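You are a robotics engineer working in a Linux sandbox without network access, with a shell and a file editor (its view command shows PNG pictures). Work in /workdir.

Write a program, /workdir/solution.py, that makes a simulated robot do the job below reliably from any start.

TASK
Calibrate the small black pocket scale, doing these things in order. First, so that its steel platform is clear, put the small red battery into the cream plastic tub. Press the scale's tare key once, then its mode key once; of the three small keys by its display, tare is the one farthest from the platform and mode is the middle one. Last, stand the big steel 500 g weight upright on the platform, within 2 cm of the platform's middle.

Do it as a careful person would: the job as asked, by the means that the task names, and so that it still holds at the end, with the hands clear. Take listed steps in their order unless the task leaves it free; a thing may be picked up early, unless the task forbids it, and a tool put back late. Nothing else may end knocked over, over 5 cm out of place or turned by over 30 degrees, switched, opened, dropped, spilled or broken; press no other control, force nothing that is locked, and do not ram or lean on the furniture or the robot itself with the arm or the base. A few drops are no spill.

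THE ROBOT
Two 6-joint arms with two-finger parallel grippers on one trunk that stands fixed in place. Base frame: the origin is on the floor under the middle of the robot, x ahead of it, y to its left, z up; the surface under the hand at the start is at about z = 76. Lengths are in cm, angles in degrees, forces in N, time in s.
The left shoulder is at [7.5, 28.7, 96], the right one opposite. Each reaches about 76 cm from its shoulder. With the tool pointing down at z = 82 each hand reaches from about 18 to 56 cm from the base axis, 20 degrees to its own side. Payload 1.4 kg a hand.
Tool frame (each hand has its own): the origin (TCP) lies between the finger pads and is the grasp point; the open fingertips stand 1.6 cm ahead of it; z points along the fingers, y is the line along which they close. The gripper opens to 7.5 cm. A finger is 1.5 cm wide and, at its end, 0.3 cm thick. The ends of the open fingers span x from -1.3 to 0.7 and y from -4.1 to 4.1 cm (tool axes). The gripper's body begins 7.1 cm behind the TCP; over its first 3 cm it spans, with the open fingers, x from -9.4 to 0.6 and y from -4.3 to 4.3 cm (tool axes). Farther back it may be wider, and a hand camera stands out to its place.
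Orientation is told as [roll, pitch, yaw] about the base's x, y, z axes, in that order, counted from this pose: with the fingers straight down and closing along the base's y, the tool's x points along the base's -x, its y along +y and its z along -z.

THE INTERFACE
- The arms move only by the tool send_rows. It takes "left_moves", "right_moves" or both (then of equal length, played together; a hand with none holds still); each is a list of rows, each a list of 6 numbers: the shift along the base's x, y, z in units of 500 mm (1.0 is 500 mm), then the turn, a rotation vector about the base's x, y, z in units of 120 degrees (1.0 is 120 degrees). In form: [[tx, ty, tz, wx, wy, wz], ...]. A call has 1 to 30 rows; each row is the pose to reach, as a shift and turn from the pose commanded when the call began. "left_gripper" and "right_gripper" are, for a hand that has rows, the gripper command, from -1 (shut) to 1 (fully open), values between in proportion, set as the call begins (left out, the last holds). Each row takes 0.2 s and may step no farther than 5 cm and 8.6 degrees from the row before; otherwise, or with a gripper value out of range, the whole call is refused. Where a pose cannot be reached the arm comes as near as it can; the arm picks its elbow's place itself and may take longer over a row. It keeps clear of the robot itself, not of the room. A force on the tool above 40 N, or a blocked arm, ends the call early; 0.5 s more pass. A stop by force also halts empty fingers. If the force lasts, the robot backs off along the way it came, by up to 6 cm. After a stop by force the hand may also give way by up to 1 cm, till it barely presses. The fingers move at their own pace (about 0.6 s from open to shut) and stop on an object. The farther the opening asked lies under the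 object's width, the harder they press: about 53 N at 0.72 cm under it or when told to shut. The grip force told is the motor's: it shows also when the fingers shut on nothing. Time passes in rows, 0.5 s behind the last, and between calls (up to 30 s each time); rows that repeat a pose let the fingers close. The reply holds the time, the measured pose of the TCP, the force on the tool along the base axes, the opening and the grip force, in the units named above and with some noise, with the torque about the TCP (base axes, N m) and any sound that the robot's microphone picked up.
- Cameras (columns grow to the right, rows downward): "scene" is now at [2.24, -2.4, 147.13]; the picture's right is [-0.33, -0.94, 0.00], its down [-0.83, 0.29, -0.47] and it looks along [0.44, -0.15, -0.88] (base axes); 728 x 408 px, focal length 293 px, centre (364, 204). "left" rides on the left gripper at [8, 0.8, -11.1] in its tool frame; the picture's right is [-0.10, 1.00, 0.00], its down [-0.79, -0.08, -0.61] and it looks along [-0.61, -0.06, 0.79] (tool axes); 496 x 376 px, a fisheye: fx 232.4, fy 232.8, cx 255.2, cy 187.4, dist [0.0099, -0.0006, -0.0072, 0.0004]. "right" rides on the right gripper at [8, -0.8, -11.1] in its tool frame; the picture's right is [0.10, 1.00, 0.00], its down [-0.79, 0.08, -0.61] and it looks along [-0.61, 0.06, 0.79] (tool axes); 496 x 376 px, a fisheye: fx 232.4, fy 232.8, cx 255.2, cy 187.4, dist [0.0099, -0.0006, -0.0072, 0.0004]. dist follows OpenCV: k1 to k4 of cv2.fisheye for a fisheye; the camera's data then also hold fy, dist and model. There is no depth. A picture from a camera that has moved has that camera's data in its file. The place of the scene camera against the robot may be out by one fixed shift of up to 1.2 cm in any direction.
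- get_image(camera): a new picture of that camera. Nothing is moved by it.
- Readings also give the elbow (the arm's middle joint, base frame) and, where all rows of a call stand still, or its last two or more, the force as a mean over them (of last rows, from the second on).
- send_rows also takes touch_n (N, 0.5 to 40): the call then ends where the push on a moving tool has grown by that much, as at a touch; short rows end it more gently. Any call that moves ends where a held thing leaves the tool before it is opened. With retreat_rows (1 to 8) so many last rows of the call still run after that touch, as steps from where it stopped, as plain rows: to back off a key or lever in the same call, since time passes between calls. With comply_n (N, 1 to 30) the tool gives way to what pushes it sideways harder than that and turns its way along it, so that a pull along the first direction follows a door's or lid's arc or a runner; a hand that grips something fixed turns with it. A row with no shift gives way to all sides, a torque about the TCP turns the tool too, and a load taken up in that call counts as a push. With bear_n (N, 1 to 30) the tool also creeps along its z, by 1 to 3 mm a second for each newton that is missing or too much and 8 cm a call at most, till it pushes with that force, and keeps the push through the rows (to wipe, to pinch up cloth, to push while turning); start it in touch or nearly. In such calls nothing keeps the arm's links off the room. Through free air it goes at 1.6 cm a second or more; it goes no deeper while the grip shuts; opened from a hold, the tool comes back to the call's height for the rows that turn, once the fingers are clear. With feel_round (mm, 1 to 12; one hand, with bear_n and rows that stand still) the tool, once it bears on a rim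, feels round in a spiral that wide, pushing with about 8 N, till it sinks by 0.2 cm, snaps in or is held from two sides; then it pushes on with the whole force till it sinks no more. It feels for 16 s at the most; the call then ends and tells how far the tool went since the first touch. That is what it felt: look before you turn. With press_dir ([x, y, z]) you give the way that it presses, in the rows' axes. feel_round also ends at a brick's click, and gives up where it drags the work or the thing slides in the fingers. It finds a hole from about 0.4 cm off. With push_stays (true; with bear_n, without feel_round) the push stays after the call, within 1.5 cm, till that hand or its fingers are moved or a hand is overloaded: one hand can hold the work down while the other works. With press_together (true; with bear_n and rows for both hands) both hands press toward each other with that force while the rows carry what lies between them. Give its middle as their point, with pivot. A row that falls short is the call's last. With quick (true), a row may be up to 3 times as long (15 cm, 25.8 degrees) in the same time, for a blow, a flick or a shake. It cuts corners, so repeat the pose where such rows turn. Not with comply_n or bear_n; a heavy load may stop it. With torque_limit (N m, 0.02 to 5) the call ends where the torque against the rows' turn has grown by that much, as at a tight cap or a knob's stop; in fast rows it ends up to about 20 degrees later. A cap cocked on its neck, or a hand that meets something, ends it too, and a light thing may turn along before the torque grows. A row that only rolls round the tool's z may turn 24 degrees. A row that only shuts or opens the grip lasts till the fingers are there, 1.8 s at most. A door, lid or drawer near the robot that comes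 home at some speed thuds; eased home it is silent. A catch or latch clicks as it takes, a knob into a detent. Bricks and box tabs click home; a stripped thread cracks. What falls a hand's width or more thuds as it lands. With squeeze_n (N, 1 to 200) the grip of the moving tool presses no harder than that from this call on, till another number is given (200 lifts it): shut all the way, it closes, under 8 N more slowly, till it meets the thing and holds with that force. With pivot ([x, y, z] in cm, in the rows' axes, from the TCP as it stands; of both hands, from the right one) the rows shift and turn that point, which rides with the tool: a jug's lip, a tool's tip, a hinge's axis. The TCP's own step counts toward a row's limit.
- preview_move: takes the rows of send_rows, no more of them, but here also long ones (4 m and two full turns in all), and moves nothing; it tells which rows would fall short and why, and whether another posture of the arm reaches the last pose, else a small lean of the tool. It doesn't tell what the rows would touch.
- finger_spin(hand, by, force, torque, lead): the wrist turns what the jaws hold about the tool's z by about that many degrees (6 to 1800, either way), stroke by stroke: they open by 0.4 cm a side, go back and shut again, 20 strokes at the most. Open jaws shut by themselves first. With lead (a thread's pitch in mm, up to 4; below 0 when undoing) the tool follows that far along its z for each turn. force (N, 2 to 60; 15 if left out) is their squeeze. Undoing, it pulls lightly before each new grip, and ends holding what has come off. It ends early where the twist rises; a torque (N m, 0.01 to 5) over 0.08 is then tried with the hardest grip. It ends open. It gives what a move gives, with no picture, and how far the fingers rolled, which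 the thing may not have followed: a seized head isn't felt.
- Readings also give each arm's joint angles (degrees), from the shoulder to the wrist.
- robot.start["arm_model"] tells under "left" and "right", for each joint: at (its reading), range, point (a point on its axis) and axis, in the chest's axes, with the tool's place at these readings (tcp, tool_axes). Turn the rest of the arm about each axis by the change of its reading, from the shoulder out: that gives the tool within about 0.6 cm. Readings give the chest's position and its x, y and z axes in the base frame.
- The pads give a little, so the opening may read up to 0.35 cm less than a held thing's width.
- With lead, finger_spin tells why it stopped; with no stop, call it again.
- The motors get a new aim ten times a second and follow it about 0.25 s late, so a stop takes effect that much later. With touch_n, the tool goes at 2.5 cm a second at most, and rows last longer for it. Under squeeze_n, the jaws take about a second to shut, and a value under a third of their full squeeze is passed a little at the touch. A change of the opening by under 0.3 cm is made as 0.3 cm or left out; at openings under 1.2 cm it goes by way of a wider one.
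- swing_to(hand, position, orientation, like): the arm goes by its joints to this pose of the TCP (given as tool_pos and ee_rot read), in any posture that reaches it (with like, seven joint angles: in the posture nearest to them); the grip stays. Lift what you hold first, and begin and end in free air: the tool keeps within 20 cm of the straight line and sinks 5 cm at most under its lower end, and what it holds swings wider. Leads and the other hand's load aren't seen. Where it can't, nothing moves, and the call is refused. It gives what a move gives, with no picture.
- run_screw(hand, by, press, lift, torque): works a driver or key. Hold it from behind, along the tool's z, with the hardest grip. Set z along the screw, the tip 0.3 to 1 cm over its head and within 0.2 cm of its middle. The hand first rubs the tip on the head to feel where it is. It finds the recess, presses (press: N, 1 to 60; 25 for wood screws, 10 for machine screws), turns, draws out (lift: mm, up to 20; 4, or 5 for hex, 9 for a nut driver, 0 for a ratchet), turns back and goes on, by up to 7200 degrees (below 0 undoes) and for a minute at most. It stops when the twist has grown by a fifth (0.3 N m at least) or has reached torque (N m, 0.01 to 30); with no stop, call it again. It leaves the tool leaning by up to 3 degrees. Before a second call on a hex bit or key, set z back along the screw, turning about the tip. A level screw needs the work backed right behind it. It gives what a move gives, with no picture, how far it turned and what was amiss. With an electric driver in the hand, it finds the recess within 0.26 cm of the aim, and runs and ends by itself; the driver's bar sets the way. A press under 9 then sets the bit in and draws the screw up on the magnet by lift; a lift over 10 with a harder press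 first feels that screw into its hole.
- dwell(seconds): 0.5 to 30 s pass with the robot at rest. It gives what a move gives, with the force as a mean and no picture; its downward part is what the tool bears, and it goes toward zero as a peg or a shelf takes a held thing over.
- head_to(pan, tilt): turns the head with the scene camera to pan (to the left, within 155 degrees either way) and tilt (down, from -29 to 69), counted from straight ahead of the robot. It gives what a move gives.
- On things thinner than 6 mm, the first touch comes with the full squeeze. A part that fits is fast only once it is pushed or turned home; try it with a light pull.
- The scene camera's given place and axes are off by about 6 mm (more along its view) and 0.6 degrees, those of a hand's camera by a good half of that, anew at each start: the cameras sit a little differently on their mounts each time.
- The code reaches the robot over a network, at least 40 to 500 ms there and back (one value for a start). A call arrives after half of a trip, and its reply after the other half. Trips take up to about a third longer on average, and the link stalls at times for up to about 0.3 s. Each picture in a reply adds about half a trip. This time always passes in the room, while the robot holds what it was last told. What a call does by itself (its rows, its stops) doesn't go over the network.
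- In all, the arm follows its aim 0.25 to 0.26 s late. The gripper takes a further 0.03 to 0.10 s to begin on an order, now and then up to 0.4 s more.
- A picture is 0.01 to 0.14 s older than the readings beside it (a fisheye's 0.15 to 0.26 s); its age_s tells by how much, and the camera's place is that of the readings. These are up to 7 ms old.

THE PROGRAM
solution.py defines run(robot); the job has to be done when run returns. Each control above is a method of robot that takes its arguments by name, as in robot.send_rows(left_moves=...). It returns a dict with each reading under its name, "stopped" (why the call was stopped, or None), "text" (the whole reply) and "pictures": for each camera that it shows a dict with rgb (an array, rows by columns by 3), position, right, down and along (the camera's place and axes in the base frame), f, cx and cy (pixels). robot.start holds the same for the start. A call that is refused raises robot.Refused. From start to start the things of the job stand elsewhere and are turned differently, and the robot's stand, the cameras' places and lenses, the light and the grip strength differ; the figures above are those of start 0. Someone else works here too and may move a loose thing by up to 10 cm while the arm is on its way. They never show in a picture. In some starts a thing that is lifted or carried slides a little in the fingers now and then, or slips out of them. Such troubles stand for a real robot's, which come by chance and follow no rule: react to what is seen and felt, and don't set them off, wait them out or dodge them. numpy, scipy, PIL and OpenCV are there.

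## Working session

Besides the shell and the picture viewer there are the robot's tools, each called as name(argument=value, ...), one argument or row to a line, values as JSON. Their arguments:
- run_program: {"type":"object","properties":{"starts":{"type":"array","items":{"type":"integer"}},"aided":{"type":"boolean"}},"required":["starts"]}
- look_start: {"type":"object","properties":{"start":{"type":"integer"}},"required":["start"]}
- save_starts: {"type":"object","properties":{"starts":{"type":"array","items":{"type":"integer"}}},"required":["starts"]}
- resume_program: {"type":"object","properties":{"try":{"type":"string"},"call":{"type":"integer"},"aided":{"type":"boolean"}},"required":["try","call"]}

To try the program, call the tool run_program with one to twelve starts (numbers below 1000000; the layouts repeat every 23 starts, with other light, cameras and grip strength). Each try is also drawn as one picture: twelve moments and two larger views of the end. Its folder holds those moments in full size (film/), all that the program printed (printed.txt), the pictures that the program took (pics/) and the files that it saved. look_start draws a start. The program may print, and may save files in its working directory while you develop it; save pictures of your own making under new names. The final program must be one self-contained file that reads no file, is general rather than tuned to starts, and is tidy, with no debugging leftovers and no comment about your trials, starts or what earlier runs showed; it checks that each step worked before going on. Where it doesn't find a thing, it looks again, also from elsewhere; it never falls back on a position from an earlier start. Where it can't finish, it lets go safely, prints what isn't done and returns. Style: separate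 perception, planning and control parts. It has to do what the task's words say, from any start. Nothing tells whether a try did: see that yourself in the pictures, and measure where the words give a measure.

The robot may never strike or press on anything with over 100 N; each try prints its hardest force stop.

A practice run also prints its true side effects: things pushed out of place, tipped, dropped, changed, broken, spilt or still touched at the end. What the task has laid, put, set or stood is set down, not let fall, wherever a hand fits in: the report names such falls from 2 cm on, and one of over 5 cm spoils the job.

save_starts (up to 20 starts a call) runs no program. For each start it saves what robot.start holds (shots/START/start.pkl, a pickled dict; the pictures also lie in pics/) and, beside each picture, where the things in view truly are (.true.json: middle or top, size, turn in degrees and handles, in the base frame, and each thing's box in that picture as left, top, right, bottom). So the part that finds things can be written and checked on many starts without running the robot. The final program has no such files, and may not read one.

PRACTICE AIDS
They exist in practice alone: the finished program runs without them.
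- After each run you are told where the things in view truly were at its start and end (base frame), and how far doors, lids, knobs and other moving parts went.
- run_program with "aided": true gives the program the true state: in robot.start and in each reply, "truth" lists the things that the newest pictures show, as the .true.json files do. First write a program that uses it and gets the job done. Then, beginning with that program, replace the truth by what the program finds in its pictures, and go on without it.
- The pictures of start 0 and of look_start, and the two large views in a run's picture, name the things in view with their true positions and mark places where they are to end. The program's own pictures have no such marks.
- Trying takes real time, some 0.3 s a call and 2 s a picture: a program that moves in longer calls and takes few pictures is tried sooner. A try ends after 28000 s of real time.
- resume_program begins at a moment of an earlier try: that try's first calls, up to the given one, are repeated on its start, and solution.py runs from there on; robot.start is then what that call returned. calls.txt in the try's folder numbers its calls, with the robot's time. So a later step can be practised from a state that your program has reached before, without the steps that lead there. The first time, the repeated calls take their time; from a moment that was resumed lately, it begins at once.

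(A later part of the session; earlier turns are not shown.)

```bash
cd /workdir; cat src/40_job.py
```

```text
def come_down(hand, aim, stages):
    """Lower a hand towards the pose that aim finds anew in each picture, and give that pose.

    A stage is a height above the pose, with the misses allowed there sideways and in height.
    """
    target = aim()
    for height, sideways, upwards in stages:
        hand.move(raised(target, height), step=1.2)
        for _ in range(8):
            target = aim()
            miss = raised(target, height)[0] - hand.pose[0]
            if np.hypot(*miss[:2]) < sideways and abs(miss[2]) < upwards:
                break
            if np.hypot(*miss[:2]) > 3:
                raise Trouble("the thing under the hand has been moved")
            if np.linalg.norm(miss) < 0.8:
                hand.nudge(hand.pose[0], miss)
            else:
                hand.move(raised(target, height), step=0.7)
        else:
            raise Trouble("the hand does not settle over its work")
    return target


def line_up_with_key(hand, key_frame):
    """Bring the edge of the shut fingertips just over the middle of a key, and give its height.

    key_frame finds the key anew in each picture. The edge is kept on the line along which the
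    shoulder alone lowers it onto the key.
    """
    clicks = hand.clicks
    for _ in range(30):
        frame, edge = key_frame(), placed(hand.pose, KEY_EDGE)
        height, way = max(within(frame, edge)[2], 0), hand.sinking_way(edge)
        landing = within(frame, edge + height * way) * [1, 1, 0]
        on_line = abs(landing[0]) < 0.08 + 0.15 * max(height - 0.35, 0) and abs(landing[1]) < 0.22
        if hand.clicks > clicks:
            raise Trouble("a key has clicked early")
        if np.linalg.norm(landing) > 3:
            raise Trouble("the scale has been moved")
        if on_line and height < 0.4:
            return height
        if on_line:
            hand.nudge(edge, (height - 0.28) * way)
        elif height < 0.08 + 0.6 * np.linalg.norm(landing):
            hand.nudge(edge, -0.5 * way)
        else:
            hand.nudge(edge, -frame[1] @ landing, by_shoulder=False)
    raise Trouble("the fingertips do not settle over the key")


def press_key(hand, key_frame):
    """Tap a key, harder each time, till its click is heard."""
    clicks = hand.clicks
    for newtons in (6.5, 9.0, 13.0, 20.0):
        gap = line_up_with_key(hand, key_frame)
        hand.tap(placed(hand.pose, KEY_EDGE), gap, newtons)
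        if hand.clicks > clicks:
            return
    raise Trouble("the key does not click")


# ----------------------------------------------------------------------------------------------
# Control: the job
# ----------------------------------------------------------------------------------------------

@dataclass
class Grip:
    """How a thing is held."""
    around: float          # the opening with which the fingers go round it and leave it
    least: float           # the openings between which they have it as they should
    most: float
    squeeze: float
    newtons: float         # what it weighs


GRIPS = {"battery": Grip(BATTERY_OPENING, 0.5, 1.4, 20, 0.1),
         "weight": Grip(WEIGHT_OPENING, 3.5, 4.2, 200, 4.9)}


@dataclass
class Load:
    """A thing in a hand."""
    name: str
    hand: Hand
    foot: np.ndarray       # the middle of its underside, in the tool's frame
    home: np.ndarray       # where that was as the thing was taken
    axes: np.ndarray       # and the tool's axes then

    @property
    def place(self):
        return placed(self.hand.pose, self.foot)


class Job:
    """The steps, and what is known of the things. A place that is None has to be sought."""
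    ATTEMPTS = 6
    PARKED = {"left": (26, 32, 101), "right": (26, -32, 101)}
    ASIDE = {"left": (18, 48, 101), "right": (18, -48, 101)}
    VIEWPOINTS = [(0, PARKED),
                  (-35, {**PARKED, "right": (18, -14, 101)}),
                  (35, {**PARKED, "left": (18, 14, 101)})]
    TRAVEL_Z = TABLE_Z + HOVER

    def __init__(self, robot):
        self.robot = robot
        self.hands = [Hand(robot, side) for side in self.PARKED]
        self.places = dict.fromkeys(("scale", "battery", "tub", "weight"))
        self.misses = {name: [] for name in self.places}
        self.load = None
        self.lifted = set()
        self.clicks_before = {}

    def attempt(self, step):
        """Do a step, trying again after trouble. Tells whether it got done."""
        for _ in range(self.ATTEMPTS):
            try:
                self.recover()
                step()
                return True
            except Trouble as trouble:
                print(f"Trouble: {trouble}.")
        return False

    def recover(self):
        """Let go of a load that has slipped, and lift the empty hands clear of the things."""
        load = self.load
        if load and load.hand.has_slipped:
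            load.hand.least_opening, ground = 0.0, at_height(load.place, TABLE_Z)
            self.places[load.name] = (
                replace(self.places["battery"], red_middle=ground) if load.name == "battery" else ground)
            load.hand.rest()
            if load.hand.opening > GRIPS[load.name].least / 2:
                load.hand.lower_till_borne(4.5)
            self.let_go()
        for hand in self.hands:
            if not hand.least_opening:
                hand.rise(self.TRAVEL_Z, step=1.2)

    def finish(self):
        """Put back what is still held, and take the hands away."""
        self.put_back()
        for hand in self.hands:
            self.park(hand)

    # Looking

    def park(self, hand, spots=PARKED):
        spot = np.array(spots[hand.side], float)
        if np.linalg.norm(hand.pose[0] - spot) > 4:
            hand.rise(self.TRAVEL_Z)
            hand.move((spot, FINGERS_DOWN))

    def survey(self, pan, spots):
        """Look over the table with the head for the things whose places are not known."""
        self.put_back()
        for hand in self.hands:
            self.park(hand, spots)
        self.robot.head_to(pan=pan, tilt=58)
        view = View(self.robot.get_image(camera="scene")["pictures"]["scene"])
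        for hand in self.hands:
            hand.hide_in(view)
        places = self.places
        if places["scale"] is None:
            places["scale"] = spot_scale(view, self.misses["scale"])
        if places["scale"] is not None:
            for name, match in (("tub", match_tub), ("weight", match_weight)):
                if places[name] is None:
                    places[name] = spot_beside(view, match, places["scale"], self.misses[name])
            if places["battery"] is None:
                places["battery"] = find_battery(view, places["scale"], places["scale"][0], 28)

    def seek(self, *names):
        """Look for things whose places are not known, from one viewpoint after another."""
        first = sum(len(self.misses[name]) for name in names)
        for index in range(first, first + len(self.VIEWPOINTS)):
            if any(self.places[name] is None for name in names):
                self.survey(*self.VIEWPOINTS[index % len(self.VIEWPOINTS)])

    def need(self, *names):
        self.seek(*names)
        for name in names:
            if self.places[name] is None:
                raise Trouble(f"the {name} is not to be seen")
        return [self.places[name] for name in names]

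    def note(self, name, found, expected):
        """Keep what a close look has found; if that is nothing, the thing has to be sought anew."""
        self.places[name] = found
        if found is None:
            self.misses[name].append(expected)
            raise Trouble(f"the {name} is not where it was last seen")
        return found

    def see(self, name, find, view):
        return self.note(name, find(view, self.places[name]), self.places[name])

    def glimpse_scale(self, hand, view, least_visible=0.3, weight=None):
        """The scale's pose or None, with the weight's foot at this place if it is in the way."""
        clear = view if weight is None else view.without(weight_body(weight))
        scale = find_scale(clear, self.places["scale"], least_visible)
        if scale is not None and np.linalg.norm(scale[0] - view.pose[0]) < 30:
            scale = hand.level(view, scale)
        return scale

    def see_scale(self, hand, view, least_visible=0.3, weight=None):
        return self.note("scale", self.glimpse_scale(hand, view, least_visible, weight), self.places["scale"][0])

    def obstacles(self, *names):
        sizes = {"tub": (TUB_RADIUS, TUB_HEIGHT), "weight": (WEIGHT_RADIUS, WEIGHT_HEIGHT)}
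        return [Obstacle((self.places[name], np.eye(3)), *sizes[name])
                for name in names if self.places[name] is not None]

    # Hands and their loads

    def choose(self, plan, hand=None):
        """The hand that suits some work best, and its postures. The other hand gets out of the way."""
        hand, chosen = min(((arm, plan(arm)) for arm in ([hand] if hand else self.hands)),
                           key=lambda option: sum(posture.cost for posture in option[1]))
        if not np.isfinite(sum(posture.cost for posture in chosen)):
            raise Trouble("the work is out of reach")
        for other in self.hands:
            if other is not hand:
                crowded = ground_distance(self.PARKED[other.side], self.places["scale"][0]) < 20
                self.park(other, self.ASIDE if crowded else self.PARKED)
        return hand, *chosen

    def take(self, name, hand, foot):
        """Shut the fingers round a thing and take up its weight."""
        grip = GRIPS[name]
        hand.grip(0.0, grip.squeeze)
        if not grip.least < hand.opening < grip.most:
            hand.grip(grip.around)
            raise Trouble(f"the fingers did not get the {name}")
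        self.load = Load(name, hand, within(hand.pose, foot) * [1, 0, 1], foot, hand.pose[1])
        self.lifted.add(name)
        hand.least_opening = grip.least
        hand.bear(foot, -grip.newtons)

    def let_go(self, opening=None):
        load, self.load = self.load, None
        load.hand.least_opening = 0.0
        load.hand.grip(opening or GRIPS[load.name].around)

    def set_down(self):
        """Lower the load till it stands, hand its weight over, and let go."""
        load = self.load
        if not load.hand.lower_till_borne(4.5):
            raise Trouble(f"nothing bears the {load.name} where it should")
        load.hand.bear(load.place, 0.7 * GRIPS[load.name].newtons)
        self.let_go()

    def put_back(self):
        load = self.load
        if load:
            for height in (max(load.place[2] - load.home[2], 2.0), 2.0):
                load.hand.move((load.home + height * UP - load.axes @ load.foot, load.axes), step=1.2)
            self.set_down()

    # The battery

    def clear_platform(self):
        if not self.load and "battery" in self.lifted and self.battery_is_in_tub():
            return
        self.need("scale", "tub")
        if not self.load:
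            self.take_battery()
        hand = self.load.hand
        self.put_into_tub(hand)
        if not self.battery_is_in_tub(hand):
            raise Trouble("the battery does not show in the tub")

    def tub_plan(self, arm):
        return [tub_posture(arm, self.places["tub"], self.obstacles("weight"))]

    def take_battery(self):
        if self.misses["battery"]:
            self.seek("battery")
        scale = self.places["scale"]
        battery = self.places["battery"] or Battery(placed(scale, PLATFORM), scale[1][:, 0], 0.0)
        self.places["battery"] = battery

        def plan(arm):
            return [battery_posture(arm, self.places["battery"], self.places["scale"], self.obstacles("tub", "weight")),
                    *self.tub_plan(arm)]

        def sight(view):
            known = self.places["battery"]
            found = self.note("battery", find_battery(view, self.places["scale"], known.middle, 16), known.middle)
            found.cap_ahead += known.cap_ahead * (found.axis @ known.axis) ** 3
            return battery_grasp(found, posture)

        def aim():
            view = hand.look()
            self.places["scale"] = self.glimpse_scale(hand, view) or self.places["scale"]
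            return sight(view)

        hand, posture, _ = self.choose(plan)
        hand.grip(FULL_OPENING)
        hand.move(posture.viewing(placed(scale, SCALE_TOP * UP)))
        view = hand.look()
        self.see_scale(hand, view, 0.7)
        if not over_scale(scale, battery.middle):
            hand.move(posture.viewing(battery.middle))
            view = hand.look()
        sight(view)
        hand, posture, _ = self.choose(plan, hand)
        hand.move(raised(battery_grasp(self.places["battery"], posture), HOVER - 2))
        hand.grip(BATTERY_OPENING)
        grasp = come_down(hand, aim, [(3.5, 1.0, 1.0), (1.2, 0.35, 0.4)])
        if clear_of_keys(self.places["scale"], grasp):
            hand.move(raised(grasp, 0.3), step=0.5)
            hand.lower_till_borne(1.6)
        else:
            come_down(hand, aim, [(0.0, 0.5, 0.14)])
        self.take("battery", hand, self.places["battery"].middle - BATTERY_RADIUS * UP)

    def put_into_tub(self, hand):
        def aim():
            return posture.pose(self.see("tub", find_tub, hand.look()) + TUB_RELEASE * UP)

        hand.rise(self.TRAVEL_Z, step=1.2)
        hand, posture = self.choose(self.tub_plan, hand)
        hand.move(posture.pose(at_height(self.places["tub"], self.TRAVEL_Z + 2)))
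        target = come_down(hand, aim, [(8.0, 1.5, 1.0), (5.8, 0.35, 0.5)])
        hand.move(target, step=0.8)
        if np.linalg.norm(hand.pose[0] - target[0]) > 1.0:
            raise Trouble("the hand did not get into the tub")
        self.let_go(1.9)
        hand.move(raised(target, 6.0), step=1.0)

    def battery_is_in_tub(self, hand=None):
        _, tub = self.need("scale", "tub")
        hand, posture = self.choose(self.tub_plan, hand)
        hand.move(posture.pose(tub + (TUB_RELEASE + TUB_VIEW) * UP))
        view = hand.look()
        return battery_in_tub(view, self.see("tub", find_tub, view))

    # The keys

    def press(self, name):
        """Press a key, unless its click has been heard already."""
        def plan(arm):
            return [key_posture(arm, self.places["scale"], self.obstacles("tub", "weight"))]

        def key_frame():
            scale = self.see_scale(hand, hand.look())
            return placed(scale, KEYS[name]), scale[1]

        clicks = sum(hand.clicks for hand in self.hands)
        if clicks > self.clicks_before.setdefault(name, clicks):
            return
        scale, = self.need("scale")
        hand, posture = self.choose(plan)
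        if hand.mount_score < 0.9:
            hand.grip(FULL_OPENING)
        hand.move(posture.viewing(scale[0]))
        self.see_scale(hand, hand.look(), 0.7)
        if not hand.mount_score:
            raise Trouble("the hand's camera does not show the fingers clearly")
        hand, posture = self.choose(plan, hand)
        hand.grip(0.0)
        come_down(hand, lambda: posture.pose(key_frame()[0], KEY_EDGE), [(3.0, 1.0, 1.0), (1.0, 1.0, 0.5)])
        press_key(hand, key_frame)

    # The weight

    def stand_weight(self):
        if not self.load and "weight" in self.lifted and self.weight_is_on_platform():
            return
        self.need("scale")
        if not self.load:
            self.take_weight()
        hand = self.load.hand
        self.put_onto_platform(hand)
        if not self.weight_is_on_platform(hand):
            raise Trouble("the weight does not stand on the platform's middle")

    def take_weight(self):
        def plan(arm):
            return weight_postures(arm, self.places["weight"], self.places["scale"], self.obstacles("tub"))

        def aim():
            find = find_weight_on_scale if over_scale(scale, self.places["weight"]) else find_weight_on_table
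            return weight_grasp(self.see("weight", find, hand.look()), posture)

        scale, weight = self.need("scale", "weight")
        hand, posture, _ = self.choose(plan)
        hand.grip(FULL_OPENING)
        hand.move(posture.viewing(weight + 3 * UP))
        aim()
        hand, posture, _ = self.choose(plan, hand)
        hand.grip(WEIGHT_OPENING)
        come_down(hand, aim, [(HOVER, 1.5, 1.5), (5.8, 0.5, 0.7), (0.0, 0.7, 0.6)])
        weight = self.places["weight"]
        self.take("weight", hand, weight)
        hand.move(raised(hand.pose, CARRY + (0 if over_scale(scale, weight) else SCALE_TOP)), step=0.8)

    def watch_weight(self):
        """A picture from the hand with the weight, in which it shows whether that has slid down."""
        load = self.load
        view = load.hand.look()
        slide = weight_slide(view, load.place)
        if slide > 0.6:
            load.foot = within(load.hand.pose, load.place - slide * UP)
        return view

    def put_onto_platform(self, hand):
        """Carry the weight low, and over the scale's edge in short legs with a look before each."""
        load, scale = self.load, self.places["scale"]
        hand, posture = self.choose(
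            lambda arm: [platform_posture(arm, scale, lean_of(load.axes), self.obstacles("tub"))], hand)
        if ground_distance(load.place, placed(scale, PLATFORM)) > 8.5:
            self.watch_weight()
            foot = at_height(load.place, load.home[2] + SCALE_TOP + CARRY)
            hand.move(posture.pose(beside_platform(scale, foot), load.foot), step=1.2)
        for _ in range(15):
            leg = next_leg(self.see_scale(hand, self.watch_weight(), weight=load.place), load.place)
            if leg is None:
                break
            hand.move(posture.pose(load.place + leg, load.foot), step=1.0)
        else:
            raise Trouble("the weight does not settle over the platform")
        self.places["weight"] = placed(self.places["scale"], PLATFORM)
        hand.move(posture.pose(self.places["weight"] + 0.7 * UP, load.foot), step=0.5)
        self.set_down()
        hand.move((hand.pose[0] + 3.0 * UP - 4.0 * heading(posture.yaw), hand.pose[1]), step=1.0)
        hand.rise(self.TRAVEL_Z + SCALE_TOP + 1)

    def weight_is_on_platform(self, hand=None):
        scale, = self.need("scale")
        hand, posture = self.choose(lambda arm: [platform_posture(arm, scale, np.radians(20), [])], hand)
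        hand.move(posture.viewing(placed(scale, PLATFORM + 1.5 * UP)))
        view = hand.look()
        platform = placed(self.see_scale(hand, view, weight=placed(scale, PLATFORM)), PLATFORM)
        weight = find_weight_on_scale(view, platform)
        if weight is None:
            return False
        self.places["weight"] = weight
        return ground_distance(weight, platform) < 1.5


def run(robot):
    job = Job(robot)
    steps = [("putting the battery into the tub", job.clear_platform),
             ("pressing the tare key", partial(job.press, "tare")),
             ("pressing the mode key", partial(job.press, "mode")),
             ("standing the weight on the platform", job.stand_weight)]
    while steps and job.attempt(steps[0][1]):
        steps.pop(0)
    undone = [name for name, _ in steps] + ([] if job.attempt(job.finish) else ["taking the hands away"])
    print("Not done: " + ", ".join(undone) + "." if undone else "The job is done.")
```

```bash
cd /workdir; cat src/20_kin.py src/30_hand.py
```

```text
# ----------------------------------------------------------------------------------------------
# Planning: how the hand should stand for each piece of work
# ----------------------------------------------------------------------------------------------

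HOVER = 9.0                # how far above its work a hand waits and travels
BATTERY_OPENING, WEIGHT_OPENING = 2.6, 6.6
BATTERY_GRIP = 0.25        # the height of the fingertips' edge above the battery's underside
WEIGHT_GRIP = 1.6          # and above the weight's foot
TUB_RELEASE = 1.6          # and above the table, as the battery is let go in the tub
TUB_VIEW = 16.0            # from this much higher, the hand's camera sees the tub's floor
CARRY = 1.8                # how far above the platform the weight's foot is carried
KEY_EDGE = np.array([0.82, 0.0, 1.50])    # tool frame: where leaning fingers touch a key


class Kinematics:
    """One arm's six joints: turn and lift of the shoulder, elbow, and three in the wrist."""
    JOINTS = [0, 1, 3, 4, 5, 6]
    COMFORT = np.radians([20, 20, 40, 20, 25, 20])

    def __init__(self, start, side):
        model = start["arm_model"][side]
        chest = np.array(start["chest position"], float), np.array(start["chest axes"], float).T
        self.home = np.radians(model["at"])[self.JOINTS]
        self.limits = np.radians(model["range"])[self.JOINTS].T
        self.points = placed(chest, model["point"])[self.JOINTS]
        self.axes = unit((np.array(model["axis"]) @ chest[1].T)[self.JOINTS])
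        tool_axes = Rotation.from_matrix(np.array(model["tool_axes"]).T).as_matrix()
        self.tool = composed(chest, (np.array(model["tcp"], float), tool_axes))
        self.shoulder = self.points[0]

    def chain(self, joints):
        """The tool's pose, a point on each joint's axis, and these axes."""
        link, points, axes = (np.zeros(3), np.eye(3)), [], []
        for point, axis, angle in zip(self.points, self.axes, joints - self.home):
            points.append(placed(link, point))
            axes.append(link[1] @ axis)
            turn = rotation(axis * angle)
            link = composed(link, (point - turn @ point, turn))
        return composed(link, self.tool), np.array(points), np.array(axes)

    def pose(self, joints):
        return self.chain(joints)[0]

    def solve(self, pose, seed):
        """The joint angles near seed that give a pose, and whether they do."""
        joints, weight = np.array(seed), 20
        for _ in range(30):
            tool, points, axes = self.chain(joints)
            error = np.r_[pose[0] - tool[0], weight * rotation_vector(pose[1] @ tool[1].T)]
            if np.linalg.norm(error) < 2e-3:
                return joints, True
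            slope = np.c_[np.cross(axes, tool[0] - points), weight * axes]
            step = np.linalg.solve(slope @ slope.T + 0.3 * np.eye(6), slope @ error)
            joints = np.clip(joints + step * min(1, 0.4 / abs(step).max()), *self.limits)
        return joints, False

    def reach(self, pose):
        """As solve, but from a plain posture that faces the pose."""
        seed = self.home * [1, 1, 1, 1, 1, 0]
        turn = bearing(pose[0] - self.shoulder) - bearing(self.points[3] - self.shoulder)
        seed[0] += self.axes[0, 2] * wrapped(turn)
        return self.solve(pose, seed)

    def strain(self, pose):
        """Grows as a pose takes the joints near their limits, and is infinite out of reach."""
        joints, reached = self.reach(pose)
        margins = np.minimum(joints - self.limits[0], self.limits[1] - joints)
        return 4 * (np.maximum(1 - margins / self.COMFORT, 0) ** 2).sum() if reached else np.inf


@dataclass
class Obstacle:
    """An upright box with rounded corners; with no half lengths, a cylinder."""
    pose: tuple
    radius: float
    height: float
    half: tuple = (0.0, 0.0)

    def distance(self, points):
        local = within(self.pose, points)
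        beside = np.linalg.norm(np.maximum(abs(local[:, :2]) - self.half, 0), axis=1) - self.radius
        return np.maximum(beside, local[:, 2] - self.height).min()


def clearance(points, obstacles):
    return min((obstacle.distance(points) for obstacle in obstacles), default=np.inf)


@dataclass
class Posture:
    """Fingers that lean by pitch towards the heading yaw, and by roll to its left."""
    yaw: float
    pitch: float
    roll: float
    cost: float

    @property
    def axes(self):
        lean = rotation([self.roll, 0, 0]) @ rotation([0, -self.pitch, 0])
        return turned_by(self.yaw) @ lean @ FINGERS_DOWN

    def pose(self, place, tool_point=TIP_EDGE):
        """The tool's pose that puts one of its points at a place."""
        return place - self.axes @ tool_point, self.axes

    def viewing(self, place):
        """The tool's pose over a place that has the camera see well all round it."""
        return self.pose(place + HOVER * UP - 3.0 * heading(self.yaw))


def lean_of(axes):
    """The pitch of a tool with these axes."""
    return np.arctan2(-axes[2, 0], -axes[2, 2])


def postures(yaw, turns, pitches, rolls=None):
    """Every mix of some angles, each of which is given as {degrees: cost}."""
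    return [Posture(yaw + np.radians(turn), np.radians(pitch), np.radians(roll), a + b + c)
            for (turn, a), (pitch, b), (roll, c)
            in product(turns.items(), pitches.items(), (rolls or {0: 0}).items())]


def best_posture(arm, choices, place, rise, opening, obstacles):
    """An arm's cheapest posture for working at a place and rising from it, with its full cost."""
    best = replace(choices[0], cost=np.inf)
    stretch = ground_distance(place, arm.kinematics.shoulder) / 20
    for choice in sorted(choices, key=lambda posture: posture.cost):
        pose = choice.pose(place)
        crowding = max(2.0 - clearance(placed(pose, hand_points(opening)), obstacles), 0)
        cost = choice.cost + stretch + 2 * crowding ** 2
        if cost < best.cost:
            cost += max(arm.kinematics.strain(raised(pose, height)) for height in (0, rise))
        if cost < best.cost and arm.has_room(pose):
            best = replace(choice, cost=cost)
    return best


FREE_TURNS = {turn: abs(turn) / 100 for turn in range(-90, 91, 15)}


def battery_posture(arm, battery, scale, obstacles):
    """Fingers that close across the battery, from either end."""
    choices = postures(bearing(battery.axis), {0: 0, 180: 0},
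                       {10: 0, 0: 0.3, 18: 0.2, 26: 0.6, 34: 1.5, -10: 1.5},
                       {0: 0, -8: 1.2, 8: 1.2, -16: 3, 16: 3})
    if not over_scale(scale, battery.middle):
        obstacles = obstacles + [scale_obstacle(scale)]
    return best_posture(arm, choices, battery.middle, HOVER, BATTERY_OPENING, obstacles)


def battery_grasp(battery, posture):
    """The tool's pose round the battery, with the posture turned to the battery's axis."""
    yaw = posture.yaw + wrapped(bearing(battery.axis) - posture.yaw, np.pi)
    edge = battery.middle - 0.35 * heading(yaw) + (BATTERY_GRIP - BATTERY_RADIUS) * UP
    return replace(posture, yaw=yaw).pose(edge)


def clear_of_keys(scale, grasp):
    """Whether the fingertips may rest on what is under the battery without touching a key."""
    keys = Obstacle((placed(scale, KEYS["mode"]), scale[1]), 0.0, 0.3, KEY_ROW_HALF)
    fingers = np.vstack([*finger_points(BATTERY_OPENING), *finger_points(2 * BATTERY_RADIUS)])
    return keys.distance(placed(raised(grasp, -0.5), fingers)) > 0.5


def tub_posture(arm, tub, obstacles):
    """The wedge of the fingers upright, as it fits best into the tub."""
    choices = postures(bearing(tub - arm.kinematics.shoulder), FREE_TURNS, {22: 0, 15: 0.5, 29: 0.5, 8: 1.5, 36: 1.5})
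    return best_posture(arm, choices, tub + TUB_RELEASE * UP, TUB_VIEW, BATTERY_OPENING, obstacles)


def key_posture(arm, scale, obstacles):
    """Shut fingers that lean along the row of keys, so that only one narrow edge touches."""
    choices = postures(bearing(scale[1][:, 0]), {0: 0, -12: 0.6, 12: 0.6, -24: 2, 24: 2, 180: 0.5},
                       {30: 0, 24: 0.7, 36: 0.7, 20: 1.5})
    return best_posture(arm, choices, placed(scale, KEYS["mode"]), HOVER, 0.0, obstacles)


def platform_posture(arm, scale, pitch, obstacles):
    """A posture for the weight on the platform, with the fingers leaning by this pitch."""
    choices = postures(bearing(scale[1][:, 0]), {**FREE_TURNS, 180: 1.0}, {np.degrees(pitch): 0})
    place = placed(scale, PLATFORM) + WEIGHT_GRIP * UP
    return best_posture(arm, choices, place, HOVER, WEIGHT_OPENING, obstacles)


def weight_postures(arm, weight, scale, obstacles):
    """Postures for taking the weight and for setting it down; they lean alike to keep it upright."""
    pairs = []
    for pitch, cost in {20: 0, 12: 0.3, 27: 0.3, 34: 0.8}.items():
        choices = postures(bearing(weight - arm.kinematics.shoulder), FREE_TURNS, {pitch: cost})
        taking = best_posture(arm, choices, weight + WEIGHT_GRIP * UP, HOVER, WEIGHT_OPENING,
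                              obstacles + [scale_obstacle(scale)])
        pairs.append((taking, platform_posture(arm, scale, taking.pitch, obstacles)))
    return min(pairs, key=lambda pair: pair[0].cost + pair[1].cost)


def weight_grasp(weight, posture):
    """The tool's pose that lays the fingers' pads along the weight's wall."""
    return posture.pose(weight - 0.55 * heading(posture.yaw) + WEIGHT_GRIP * UP)


def beside_platform(scale, weight):
    """The place beside the scale from which the weight crosses to the platform, clear of the keys."""
    side = np.copysign(SCALE_HALF[1] + WEIGHT_RADIUS + 1.5, within(scale, weight)[1])
    return at_height(placed(scale, PLATFORM + [0, side, 0]), weight[2])


def next_leg(scale, foot):
    """The next short shift of the carried weight, or None once it hangs over the platform's middle."""
    way = placed(scale, PLATFORM) + CARRY * UP - foot
    if way[2] > 0.7:
        return way[2] * UP
    return way * min(1, 3.8 / np.linalg.norm(way)) if np.hypot(*way[:2]) > 0.5 else None


def scale_obstacle(scale):
    return Obstacle(scale, 1.0, SCALE_TOP, SCALE_HALF - 1.0)


# ----------------------------------------------------------------------------------------------
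# Control: one arm
# ----------------------------------------------------------------------------------------------

class Hand:
    """One arm with its gripper and camera.

    The joints read a few degrees off: every close sight of the level scale corrects these offsets,
    and all poses here are the corrected ones. Friction holds each joint behind its command by its
    dead band, so the rows lead each joint by as much while it moves.
    """
    DEAD_BAND = np.radians([0.2, 0.7, 0.4, 0.3, 0.15, 0.15])
    STIFFNESS = np.array([8000, 8000, 8000, 3000, 1500, 1500])    # N cm per radian
    OFFSET_SHARE = np.array([0.0, 0.4, 0.5, 1.0, 1.0, 0.0])
    SHOULDER, ELBOW, FINE_JOINTS = 1, 2, [1, 3, 4]
    ROW_SHIFT, ROW_TURN = 2.0, np.radians(4.0)

    def __init__(self, robot, side):
        self.robot, self.side = robot, side
        self.kinematics = Kinematics(robot.start, side)
        self.offsets = np.zeros(6)
        self.clicks = 0
        self.least_opening = 0.0           # while it holds a thing, a narrower opening means a slip
        self._read(robot.start)
        picture = robot.start["pictures"][side]
        self.told_mount = relative(self.pose, camera_pose(picture))
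        self.mount, self.mount_score = self.told_mount, 0.0
        self._view(picture)

    @property
    def pose(self):
        return self.kinematics.pose(self.joints + self.offsets)

    @property
    def tip(self):
        return placed(self.pose, TIP_EDGE)

    @property
    def has_slipped(self):
        return self.least_opening > 0 and self.opening < self.least_opening

    def _read(self, reply):
        angles = Rotation.from_euler("xyz", reply[f"{self.side}_ee_rot"], degrees=True)
        pose = np.array(reply[f"{self.side}_tool_pos"], float), angles.as_matrix() @ FINGERS_DOWN
        seed = np.radians(reply[f"{self.side}_joint angles"])[Kinematics.JOINTS]
        self.joints = self.kinematics.solve(pose, seed)[0]
        self.opening = reply[f"{self.side}_width"]
        self._listen(reply)

    def _listen(self, reply):
        self.clicks += "click" in str(reply.get("heard"))

    def _rows(self, commands):
        """The robot's rows for commands that are given as joint angles."""
        start, rows = self.kinematics.pose(self.joints), []
        for position, axes in map(self.kinematics.pose, commands):
            turn = np.degrees(rotation_vector(axes @ start[1].T))
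            rows.append(np.r_[(position - start[0]) / 50, turn / 120].tolist())
        return {f"{self.side}_moves": rows}

    def _send(self, commands, **options):
        try:
            reply = self.robot.send_rows(**self._rows(commands), **options)
        except self.robot.Refused as refusal:
            raise Trouble(f"a move was refused: {refusal}") from refusal
        self._read(reply)
        if reply["stopped"] or "out of reach" in reply["text"]:
            raise Trouble(f"the {self.side} arm stopped short: {reply['stopped'] or 'out of reach'}")
        if self.has_slipped:
            raise Trouble(f"what the {self.side} hand held has slipped")

    def _led(self, path):
        """Commands that take the joints along a path and leave no pull on them at its end."""
        commands, lead = [], np.zeros(6)
        for last, joints in zip([self.joints, *path], path):
            lead = np.clip(lead + 20 * (joints - last), -self.DEAD_BAND, self.DEAD_BAND)
            commands.append(joints + lead)
        return [*commands, commands[-1], path[-1]]

    def has_room(self, pose):
        """Whether the arm keeps well clear of the robot's own body at a pose."""
        inwards = unit((self.kinematics.shoulder - pose[0]) * [1, 1, 0])
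        joints, _ = self.kinematics.reach((pose[0] + 3.0 * inwards, pose[1]))
        if joints[self.ELBOW] < np.radians(130):
            return True
        return "body" not in self.robot.preview_move(**self._rows([joints - self.offsets]))["text"]

    def move(self, target, step=ROW_SHIFT):
        """Go straight to a pose, setting off and arriving gently."""
        start, first = self.pose, self.joints + self.offsets
        last, reached = self.kinematics.reach(target)
        if not reached:
            raise Trouble(f"the {self.side} hand cannot reach {np.round(target[0]).tolist()}")
        turn = max(abs(last - first).max(), np.linalg.norm(rotation_vector(target[1] @ start[1].T)))
        count = int(max(np.linalg.norm(target[0] - start[0]) / step, turn / self.ROW_TURN)) + 2

        def waypoint(share):
            seed = first + share * (last - first)
            pose = start[0] + share * (target[0] - start[0]), self.kinematics.pose(seed)[1]
            return self.kinematics.solve(pose, seed)[0]

        if count > 28:
            self.move(self.kinematics.pose(waypoint(0.5)), step)
            self.move(target, step)
        else:
            shares = (1 - np.cos(np.linspace(0, np.pi, count + 1)[1:])) / 2
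            self._send(self._led([waypoint(share) - self.offsets for share in shares]))

    def rise(self, z, step=ROW_SHIFT):
        """Go straight up till the fingertips are at least at this height."""
        for _ in range(2):
            if self.tip[2] < z - 0.7:
                self.move(raised(self.pose, z - self.tip[2]), step)

    def levers(self, point):
        """How a point that rides on the hand shifts for a turn of each joint."""
        _, points, axes = self.kinematics.chain(self.joints + self.offsets)
        return np.cross(axes, point - points)

    def sinking_way(self, point):
        """How a point shifts for each cm that it sinks by the shoulder alone."""
        lever = self.levers(point)[self.SHOULDER]
        return lever / -lever[2]

    def nudge(self, point, shift, by_shoulder=True):
        """Shift a point finely. The fewer joints have to break loose for it, the truer it goes.

        Without the shoulder, the point ends elsewhere on the same sinking way.
        """
        levers, change = self.levers(point), np.zeros(6)
        change[self.FINE_JOINTS] = np.linalg.solve(levers[self.FINE_JOINTS].T, shift)
        change[self.SHOULDER] *= by_shoulder
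        change[abs(change) * np.linalg.norm(levers, axis=1) < 0.03] = 0
        self._send(self._led([self.joints + share * change for share in (0.3, 0.7, 1.0)]))

    def give(self, point):
        """How far the joints' commands turn for each newton down at a point, and none sideways."""
        return -self.levers(point)[:, 2] / self.STIFFNESS

    def bear(self, point, newtons):
        """Press down harder at a point that is in touch; below 0, take up a load there."""
        self._send([self.joints + share * newtons * self.give(point) for share in (0.3, 0.7, 1, 1)])

    def tap(self, point, gap, newtons):
        """Sink a point across a small gap, press briefly, and lift off again, all in one move."""
        sink = np.eye(6)[self.SHOULDER] / -self.levers(point)[self.SHOULDER, 2]
        lead = np.sign(sink) * self.DEAD_BAND
        touching = self.joints + (gap + 0.1) * sink + lead
        lifted = self.joints - 1.2 * sink
        shares = [0, 0, 0.2, 0.55, 1, 1, 0.3] if newtons < 10 else [0, 0, 0.15, 0.4, 0.7, 1, 0.65, 0.3]
        pressing = [touching + share * newtons * self.give(point) for share in shares]
        self._send([*pressing, self.joints, lifted - lead, lifted - lead, lifted])

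    def lower_till_borne(self, most):
        """Sink in small steps till the hand no longer follows. Tells whether that came to pass."""
        floor = self.tip[2] - most
        while (before := self.tip[2]) > floor:
            self.move(raised(self.pose, -0.45))
            if before - self.tip[2] < 0.15:
                return True
        return False

    def rest(self, **options):
        self._send([self.joints] * 5, **options)

    def grip(self, opening, squeeze=200):
        command = float(np.clip(2 * opening / FULL_OPENING - 1, -1, 1))
        self.rest(squeeze_n=squeeze, **{f"{self.side}_gripper": command})

    def look(self):
        """A new picture from this hand. The camera's pose in it gives the joints most finely."""
        reply = self.robot.get_image(camera=self.side)
        picture = reply["pictures"][self.side]
        self._listen(reply)
        tool = composed(camera_pose(picture), relative(self.told_mount, (np.zeros(3), np.eye(3))))
        self.joints = self.kinematics.solve(tool, self.joints)[0]
        return self._view(picture)

    def _view(self, picture):
        """The best picture of the open fingers shows how the camera really sits on the hand."""
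        if self.opening > FULL_OPENING - 0.3:
            view = View(picture, composed(self.pose, self.told_mount))
            fingers = find_fingers(view, self.pose, self.opening)
            if fingers.score > max(self.mount_score, 0.55):
                self.mount, self.mount_score = relative(fingers.pose, view.pose), fingers.score
        view = View(picture, composed(self.pose, self.mount))
        view.hide_own_hand(self.pose, self.opening)
        return view

    def hide_in(self, view):
        """Mark what this arm hides from the head's camera."""
        tool, points, _ = self.kinematics.chain(self.joints + self.offsets)
        view.hide(placed(tool, np.vstack([*finger_points(self.opening), GRIPPER_BODY])), 1)
        view.hide(placed(tool, CAMERA_BODY), 1)
        for ends in zip(points[1:], [*points[2:], placed(tool, GRIPPER_BODY.mean(0))]):
            view.hide(np.vstack([end + 2.5 * CUBE for end in ends]), 1)

    def level(self, view, scale):
        """Correct the joints' offsets so that the scale stands level on the table in this view."""
        seen = relative(self.pose, scale)
        for _ in range(2):
            tool, _, axes = self.kinematics.chain(self.joints + self.offsets)
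            scale = composed(tool, seen)
            platform, normal = placed(scale, PLATFORM), scale[1][:, 2]
            slope = np.c_[np.cross(axes, normal)[:, :2], self.levers(platform)[:, 2]].T
            error = np.r_[-normal[:2], TABLE_Z + SCALE_TOP - platform[2]]
            self.offsets += self.OFFSET_SHARE * (np.linalg.pinv(slope * self.OFFSET_SHARE) @ error)
        view.pose = composed(self.pose, self.mount)
        return composed(self.pose, seen)
```

```bash
cd /workdir; cat src/11_scale.py src/12_things.py src/13_battery.py
```

```text
def scale_outline():
    rows = []

    def edge(start, end, z, rising, room, count):
        rows.extend([*point, z, *rising, room] for point in np.linspace(start, end, count))

    for y in np.linspace(-2.8, 2.8, 23):                                   # the panel's front
        rows.append([-5.595 + y * y / 60, y, 2.07, 1, -y / 30, 1.0])
    for side in (-1, 1):
        y = 3.05 * side
        edge((-5.2, y), (-2.9, y), 1.97, (0, -side), 1.0, 10)              # the panel's sides
        edge((-2.3, y), (0.5, y), 1.93, (0, -side), 1.0, 10)               # the platform's rails
        edge((2.2, y), (5.3, y), 1.93, (0, -side), 1.0, 10)
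        y = -1.98 + 0.64 * side
        edge((-4.95, y), (-3.55, y), 2.05, (0, side), 0.15, 3)             # the ends of the keys
    edge((5.22, -2.4), (5.22, 2.4), 2.08, (-1, 0), 1.0, 18)                # the platform's back
    edge((-5.08, -0.8), (-5.08, 2.3), 2.03, (-1, 0), 0.25, 14)             # the display
    edge((-3.37, -0.8), (-3.37, 2.3), 2.03, (1, 0), 0.25, 14)
    edge((-4.9, -1.07), (-3.5, -1.07), 1.97, (0, -1), 0.25, 7)
    edge((-4.9, 2.51), (-3.5, 2.51), 1.97, (0, 1), 0.25, 7)
    edge((-5.18, -2.35), (-5.18, -1.65), 2.05, (-1, 0), 0.15, 4)           # the row of keys
    edge((-3.35, -2.35), (-3.35, -1.65), 2.10, (1, 0), 0.15, 4)
    edge((-2.765, -2.4), (-2.765, 2.4), 2.05, (-1, 0), 0.15, 16)           # the panel's back
    rows = np.array(rows)
    rising = np.c_[rows[:, 3:5], np.zeros(len(rows))]
    return Outline(rows[:, :3], np.cross(rising, UP), rising, rows[:, 5])


SCALE_OUTLINE = scale_outline()


def scale_templates(yaw, side_wall, resolution, size):
    """Lightness and warmth of the scale from above; its wall shows shifted by side_wall."""
    count = 2 * int(8.5 * resolution) + 1
    steps = (np.arange(3 * count) - (3 * count - 1) / 2) / (3 * resolution * size)
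    grid = np.dstack(np.meshgrid(steps, steps, indexing="ij"))
    axes = turned_by(yaw)[:2, :2]
    outside = np.min([np.linalg.norm(np.maximum(abs((grid - share * side_wall) @ axes)
                                                - SCALE_HALF + 1.2, 0), axis=2) - 1.2
                      for share in (0, 0.5, 1)], axis=0)
    x, y = np.moveaxis(grid @ axes, 2, 0)
    lightness, warmth = (outside > 0) * 1.0, (outside > 0) * 1.0
    for x0, x1, y0, y1, light, warm in ((-5.5, 5.4, -3.1, 3.1, 0.8, 0),         # steel top
                                        (-2.5, 5.3, -2.75, 2.75, 0.7, 0),       # platform
                                        (-5.1, -3.3, -1.1, 2.55, 0.55, 1.2),    # display
                                        (-5.2, -3.3, -2.65, -1.35, 0.35, 0)):   # keys
        part = (x > x0) & (x < x1) & (y > y0) & (y < y1)
        lightness[part], warmth[part] = light, warm
    window, *layers = (cv2.resize(layer, (count, count), interpolation=cv2.INTER_AREA)
                       for layer in ((outside < 1) * 1.0, lightness, warmth))
    layers = [(layer - np.average(layer, weights=window)) * window for layer in layers]
    return [2 * layer / abs(layer).sum() for layer in layers]


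def match_scale(view, middle, half, yaws, sizes=(1.0,)):
    """Rough poses of the scale, as (likeness, pose), the likeliest first."""
    z = TABLE_Z + 2.0
    top = TopView(view, middle, half, z, 3.5)
    grey = top.rgb.mean(2)
    usual = top.seen > 0.5
    if usual.mean() < 0.05:
        return []
    lightness = np.clip(1 + np.log((grey + 1) / (np.percentile(grey[usual], 75) + 1)) / np.log(6), 0, 1)
    warmth = (top.rgb[..., 0] - top.rgb[..., 2]) / (top.rgb[..., 0] + top.rgb[..., 2] + 40)
    warmth = np.clip(warmth / max(np.percentile(warmth[usual], 75), 0.05), 0, 1.3)
    lightness[~usual], warmth[~usual] = 0.7, 0.5
    eye = view.pose[0]
    side_wall = (eye - middle)[:2] * 1.7 / (eye[2] - TABLE_Z)
    matches = []
    for size in sizes:
        for yaw in yaws:
            light, warm = scale_templates(yaw, side_wall, top.resolution, size)
            response = correlate(lightness, light) + 0.5 * correlate(warmth, warm)
            best = np.unravel_index(response.argmax(), response.shape)
            position = eye + (top.points[best] - eye) / size - (z - TABLE_Z) * UP
            matches.append((response[best], (position, turned_by(yaw))))
    return sorted(matches, key=lambda match: -match[0])


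def find_scale(view, expected, least_visible):
    """The scale's full pose in a hand's picture, or None. It may have been moved."""
    def guesses():
        yield expected
        for spread, sizes in ((15, (0.9, 1.0, 1.1)), (180, (1.0,))):
            yaws = bearing(expected[1][:, 0]) + np.radians(np.arange(-spread, spread + 1, 7.5))
            yield from (pose for _, pose in match_scale(view, expected[0], 17, yaws, sizes)[:5])

    def plausible(fit):
        position, axes = fit.pose
        return fit.visible > least_visible and axes[2, 2] > np.cos(np.radians(10)) and abs(position[2] - TABLE_Z) < 3

    image = view.brightness()
    fits = (fit_outline(view, image, SCALE_OUTLINE, guess, (0.7, 0.4, 0.25, 0.15, 0.12), 8, [0.02] * 3 + [10] * 3)
            for guess in guesses())
    return best_fit(filter(plausible, fits), 0.78, 0.86)


def ground_grid(middle, half, step):
    steps = np.arange(-half, half + step / 2, step)
    x, y = np.meshgrid(middle[0] + steps, middle[1] + steps, indexing="ij")
    return np.dstack([x, y, np.full_like(x, TABLE_Z)])


def best_places(places, likeness, least):
    """The local maxima of a likeness that reach least, the likeliest first."""
    tops = (likeness == maximum_filter(likeness, 9)) & (likeness >= least)
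    return list(places[tops][np.argsort(-likeness[tops])])


def greyness(view, middle):
    """0 where a picture is as warm as the wooden top round middle, 1 where it is grey as steel."""
    logs = np.log(view.rgb + 8.0)
    warmth = gaussian_filter(logs[..., 0] - logs[..., 2], 0.6)
    values, seen = view.sample(warmth, ground_grid(middle, 16, 1.0))
    wood = np.percentile(values[seen], 60) if seen.any() else np.median(warmth)
    return np.clip((wood - warmth) / 0.38, 0, 1)


def arc(radius, z, first, last, count):
    angles = np.radians(np.linspace(first, last, count))
    return np.c_[radius * np.cos(angles), radius * np.sin(angles), np.full(count, z)]


def facing(view, places, points):
    """Points round each place, in a frame whose x points from there towards the camera."""
    towards = unit((view.pose[0] - places) * [1, 1, 0])[..., None, :]
    return (places[..., None, :] + points[:, :1] * towards + points[:, 1:2] * np.cross(UP, towards)
            + points[:, 2:] * UP)


def seen_mean(values, seen):
    """The mean of what is in view; where most is hidden, it counts for less."""
    return (values * seen).sum(-1) / np.maximum(seen.sum(-1), 0.7 * seen.shape[-1])


def round_outline(points, outward, room):
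    radial = unit(points * [1, 1, 0])
    return Outline(points, np.cross(UP, radial), radial * np.reshape(outward, (-1, 1)), room)


def trial_places(view, match, expected, least):
    """Where to try a fit: at the expected place, then at and round the likeliest places near it."""
    yield expected
    places = best_places(*match(view, expected, 14), least)[:4]
    yield from places
    for place in places:
        yield from place + arc(0.7, 0.0, 0, 300, 6)


def match_tub(view, middle, half):
    """How much places look like the tub: a thin pale rim round a dim inside, half as warm as wood."""
    places, circle = ground_grid(middle, half, 0.5), arc(1.0, 0.0, 0, 345, 24)
    logs = np.log(view.brightness() + 8)
    size = 2 * int(0.2 * view.pixels_per_cm(middle) + 0.7) + 1
    ridges = maximum_filter(cv2.morphologyEx(logs, cv2.MORPH_TOPHAT, np.ones((size + 2,) * 2)), size)

    def ring(image, radius):
        return view.sample(image, places[..., None, :] + radius * circle + TUB_HEIGHT * UP)

    (core, _), (outside, _), (rim, seen), (plain, _) = (
        ring(logs, 1.6), ring(logs, 4.2), ring(ridges, TUB_RADIUS), ring(ridges, 2.4))
    shape = seen_mean(np.tanh((rim - plain) / 0.06) + np.tanh((outside - core) / 0.15), seen) / 2
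    grey = seen_mean(*ring(greyness(view, middle), 2.2))
    return places, shape - 2 * np.maximum(abs(grey - 0.45) - 0.25, 0)


def find_tub(view, expected):
    """The place of the tub's foot in a hand's picture, or None."""
    points = np.vstack([arc(TUB_RADIUS + side * 0.06, TUB_HEIGHT, 0, 354, 60) for side in (-1, 1)])
    outline = round_outline(points, np.repeat([1, -1], 60), np.repeat([1.0, 0.2], 60))
    image = view.brightness()
    fits = (fit_outline(view, image, outline, (place, np.eye(3)), (0.7, 0.5, 0.2, 0.15), 3,
                        [0.02, 0.02, 1.0] + [1e4] * 3, tolerance=1.0)
            for place in trial_places(view, match_tub, expected, 0.3))
    pose = best_fit((fit for fit in fits if fit.visible > 0.5), 0.55, 0.8)
    return pose and pose[0]


def match_weight(view, middle, half):
    """Places that look like the weight: a grey knob and shoulder on a wall that mirrors the top."""
    places, grey = ground_grid(middle, half, 0.5), greyness(view, middle)
    steel = np.vstack([arc(0.5, 6.6, 0, 270, 4), arc(1.2, 6.5, 0, 320, 9), arc(1.6, 4.9, -75, 75, 7)])
    beside = np.vstack([arc(2.4, 6.3, 100, 260, 9), arc(2.6, 4.2, -100, 100, 11)])
    inner, (outer, seen) = (view.sample(grey, facing(view, places, points)) for points in (steel, beside))
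    top = seen_mean(*inner) - seen_mean(outer, seen) - 0.5 * (1 - seen.mean(-1))
    logs, wall = np.log(view.brightness() + 8), np.array([[1.9, 0.0, z] for z in (1.0, 2.0, 3.0)])
    left, centre, right = (view.sample(logs, facing(view, places, wall + [0, y, 0]))[0]
                           for y in (3.0, 0.0, -3.0))
    shade = np.tanh((np.minimum(left, right) - centre) / 0.15).mean(-1)
    return places, top + 0.2 * shade


def weight_body(foot):
    return foot + np.vstack([arc(WEIGHT_RADIUS + 0.2, z, 0, 330, 12) for z in (0, WEIGHT_HEIGHT)])


def find_weight_on_table(view, expected):
    """The place of the standing weight's foot, by its grey shoulder and knob, or None."""
    points = np.vstack([arc(1.79, 4.6, -95, 95, 24), arc(1.55, 6.35, 100, 260, 20)])
    outline = round_outline(points, -np.ones(len(points)), np.ones(len(points)))
    image = greyness(view, expected)
    fits = (fit_outline(view, image, outline, (place, turned_by(bearing(view.pose[0] - place))),
                        (0.6, 0.35, 0.2), 0.12, [0.02, 0.02, 2.0] + [1e4] * 3, tolerance=1.2)
            for place in trial_places(view, match_weight, expected, 0.45))
    pose = best_fit((fit for fit in fits if fit.visible > 0.5), 0.62, 0.8)
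    return pose and pose[0]


def weight_slide(view, foot):
    """How far a held weight hangs lower than with its foot at this place; 0 if it isn't seen."""
    points = np.vstack([arc(1.79, 4.6, -50, 50, 24), arc(1.55, 6.35, 130, 230, 16)])
    outline = round_outline(points, -np.ones(len(points)), np.ones(len(points)))
    image, axes = greyness(view, foot), turned_by(bearing(view.pose[0] - foot))
    fits = (fit_outline(view, image, outline, (foot - slide * UP, axes), (0.6, 0.35, 0.2), 0.1,
                        [2.0, 2.0, 0.02] + [1e4] * 3, tolerance=1.5)
            for slide in (0, 0.7, 1.4, 2.1, 2.8))
    pose = best_fit(fits, 0.65, 0.75)
    return foot[2] - pose[0][2] if pose else 0.0


def find_weight_on_scale(view, expected):
    """The place of the weight's dark foot on the steel, if its grey knob is above it, or None."""
    outline = round_outline(arc(WEIGHT_RADIUS, 0.05, -65, 65, 24), np.ones(24), np.ones(24))
    image, grey = np.log(view.brightness() + 8), greyness(view, expected)
    places = at_height(expected, TABLE_Z + SCALE_TOP) + np.vstack(
        [np.zeros(3), arc(1.0, 0, 0, 300, 6), arc(2.0, 0, 0, 330, 12)])
    fits = (fit_outline(view, image, outline, (place, turned_by(bearing(view.pose[0] - place))),
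                        (0.8, 0.4, 0.2), 0.2, [0.02, 0.02] + [1e4] * 4, tolerance=1.2)
            for place in places)

    def upright(fit):
        return view.sample(grey, fit.pose[0] + arc(0.9, WEIGHT_HEIGHT, 0, 320, 9))[0].mean() > 0.5

    pose = best_fit(filter(upright, fits), 0.6, 0.8)
    return pose and pose[0]


@dataclass
class Battery:
    red_middle: np.ndarray
    axis: np.ndarray
    cap_ahead: float       # evidence that the pale cap is at the end that axis points to

    @property
    def middle(self):
        return self.red_middle + self.axis * np.tanh(self.cap_ahead) * BATTERY_CAP_LENGTH / 2


def redness(view):
    red, green, blue = np.moveaxis(np.log(view.rgb + 20.0), 2, 0)
    value = red - green - 0.5 * np.maximum(green - blue, 0)
    return (value - np.median(value)) * ~view.hidden


def red_patches(view, ppc):
    """The outlines of the red patches in a picture, with the lettering on them filled in."""
    size = int(0.5 * ppc) | 1
    red = (gaussian_filter(redness(view), 0.6) > min(0.28, 0.05 * ppc)).astype(np.uint8)
    red = cv2.morphologyEx(red, cv2.MORPH_CLOSE, cv2.getStructuringElement(cv2.MORPH_ELLIPSE, (size, size)))
    outlines = cv2.findContours(red, cv2.RETR_EXTERNAL, cv2.CHAIN_APPROX_NONE)[0]
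    return [outline[:, 0].astype(float) for outline in outlines if cv2.contourArea(outline) > 0.4 * ppc ** 2]


def cap_evidence(view, middle, axis):
    """Above 0 if the end that axis points to looks more like the pale cap than the other end."""
    logs = np.log(view.rgb + 20.0)
    side, top = np.cross(UP, axis), middle + 0.2 * UP

    def colour(along, across=0.0):
        points = [top + (along + a) * axis + (across + b) * side for a in (-0.15, 0, 0.15) for b in (-0.15, 0, 0.15)]
        return np.array([np.median(view.sample(logs[..., c], np.array(points))[0]) for c in range(3)])

    white = colour(0.0)[0]

    def likeness(along):
        end = colour(along)
        standing_out = min(abs(end - colour(along, across)).mean() for across in (-1.0, 1.0))
        return min(standing_out, 0.3) - min(abs(end - white).mean(), 0.5) - min(end[0] - end[2], 0.3)

    reach = BATTERY_RED_LENGTH / 2 + 0.45
    return 4 * (likeness(reach) - likeness(-reach))


def find_battery(view, scale, near, within_cm):
    """The red battery nearest to a place, lying on the scale or on the table, or None."""
    found = []
    for patch in red_patches(view, view.pixels_per_cm(near)):
        on_top = view.on_plane(patch, TABLE_Z + SCALE_TOP + BATTERY_RADIUS)
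        on_scale = over_scale(scale, on_top.mean(0))
        points = on_top if on_scale else view.on_plane(patch, TABLE_Z + BATTERY_RADIUS)
        moments = cv2.moments(cv2.convexHull(points[:, :2].astype(np.float32)))
        axis = heading(np.arctan2(2 * moments["mu11"], moments["mu20"] - moments["mu02"]) / 2)
        length, width = np.ptp(points @ axis), np.ptp(points @ np.cross(UP, axis))
        if 2.3 < length < 5.0 and 0.5 < width < min(2.4, 0.7 * length):
            middle = at_height(np.array([moments["m10"], moments["m01"]]) / moments["m00"], points[0, 2])
            if ground_distance(middle, near) < within_cm:
                found.append(Battery(middle, axis, cap_evidence(view, middle, axis)))
    return min(found, key=lambda battery: ground_distance(battery.red_middle, near), default=None)


def battery_in_tub(view, tub):
    """Whether something red shows through the tub's mouth."""
    mouth = ground_grid(tub, TUB_RADIUS, 0.1).reshape(-1, 3)
    mouth = mouth[np.hypot(*(mouth - tub)[:, :2].T) < TUB_RADIUS - 0.3]
    mouth[:, 2] = tub[2] + TUB_HEIGHT
    red, seen = view.sample(gaussian_filter(redness(view), 0.6), mouth)
    return ((red > 0.25) & seen).sum() * 0.1 ** 2 > 0.25


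def spot_scale(view, misses):
    """The scale's rough pose in a picture of the whole work area, or None."""
    matches = match_scale(view, WORK_AREA, 45, np.radians(np.arange(0, 360, 7.5)))
    rated = [(likeness - doubt(pose[0], misses), pose) for likeness, pose in matches]
    likeness, pose = max(rated, key=lambda match: match[0], default=(0, None))
    return pose if likeness > 0.5 else None


def spot_beside(view, match, scale, misses):
    """The likeliest place of a thing that stands beside the scale, or None."""
    places, likeness = match(view, scale[0], 45)
    local = abs(within(scale, places)[..., :2])
    far = np.maximum(np.linalg.norm(local, axis=-1) - 30, 0)
    likeness = likeness - 0.025 * far - (local < SCALE_HALF + 1).all(-1) - doubt(places, misses)
    return next(iter(best_places(places, likeness, 0.45)), None)


def doubt(places, misses):
    """Counts against places where a close look has found nothing."""
    return sum(0.15 * (np.linalg.norm(places - miss, axis=-1) < 6) for miss in misses)
```

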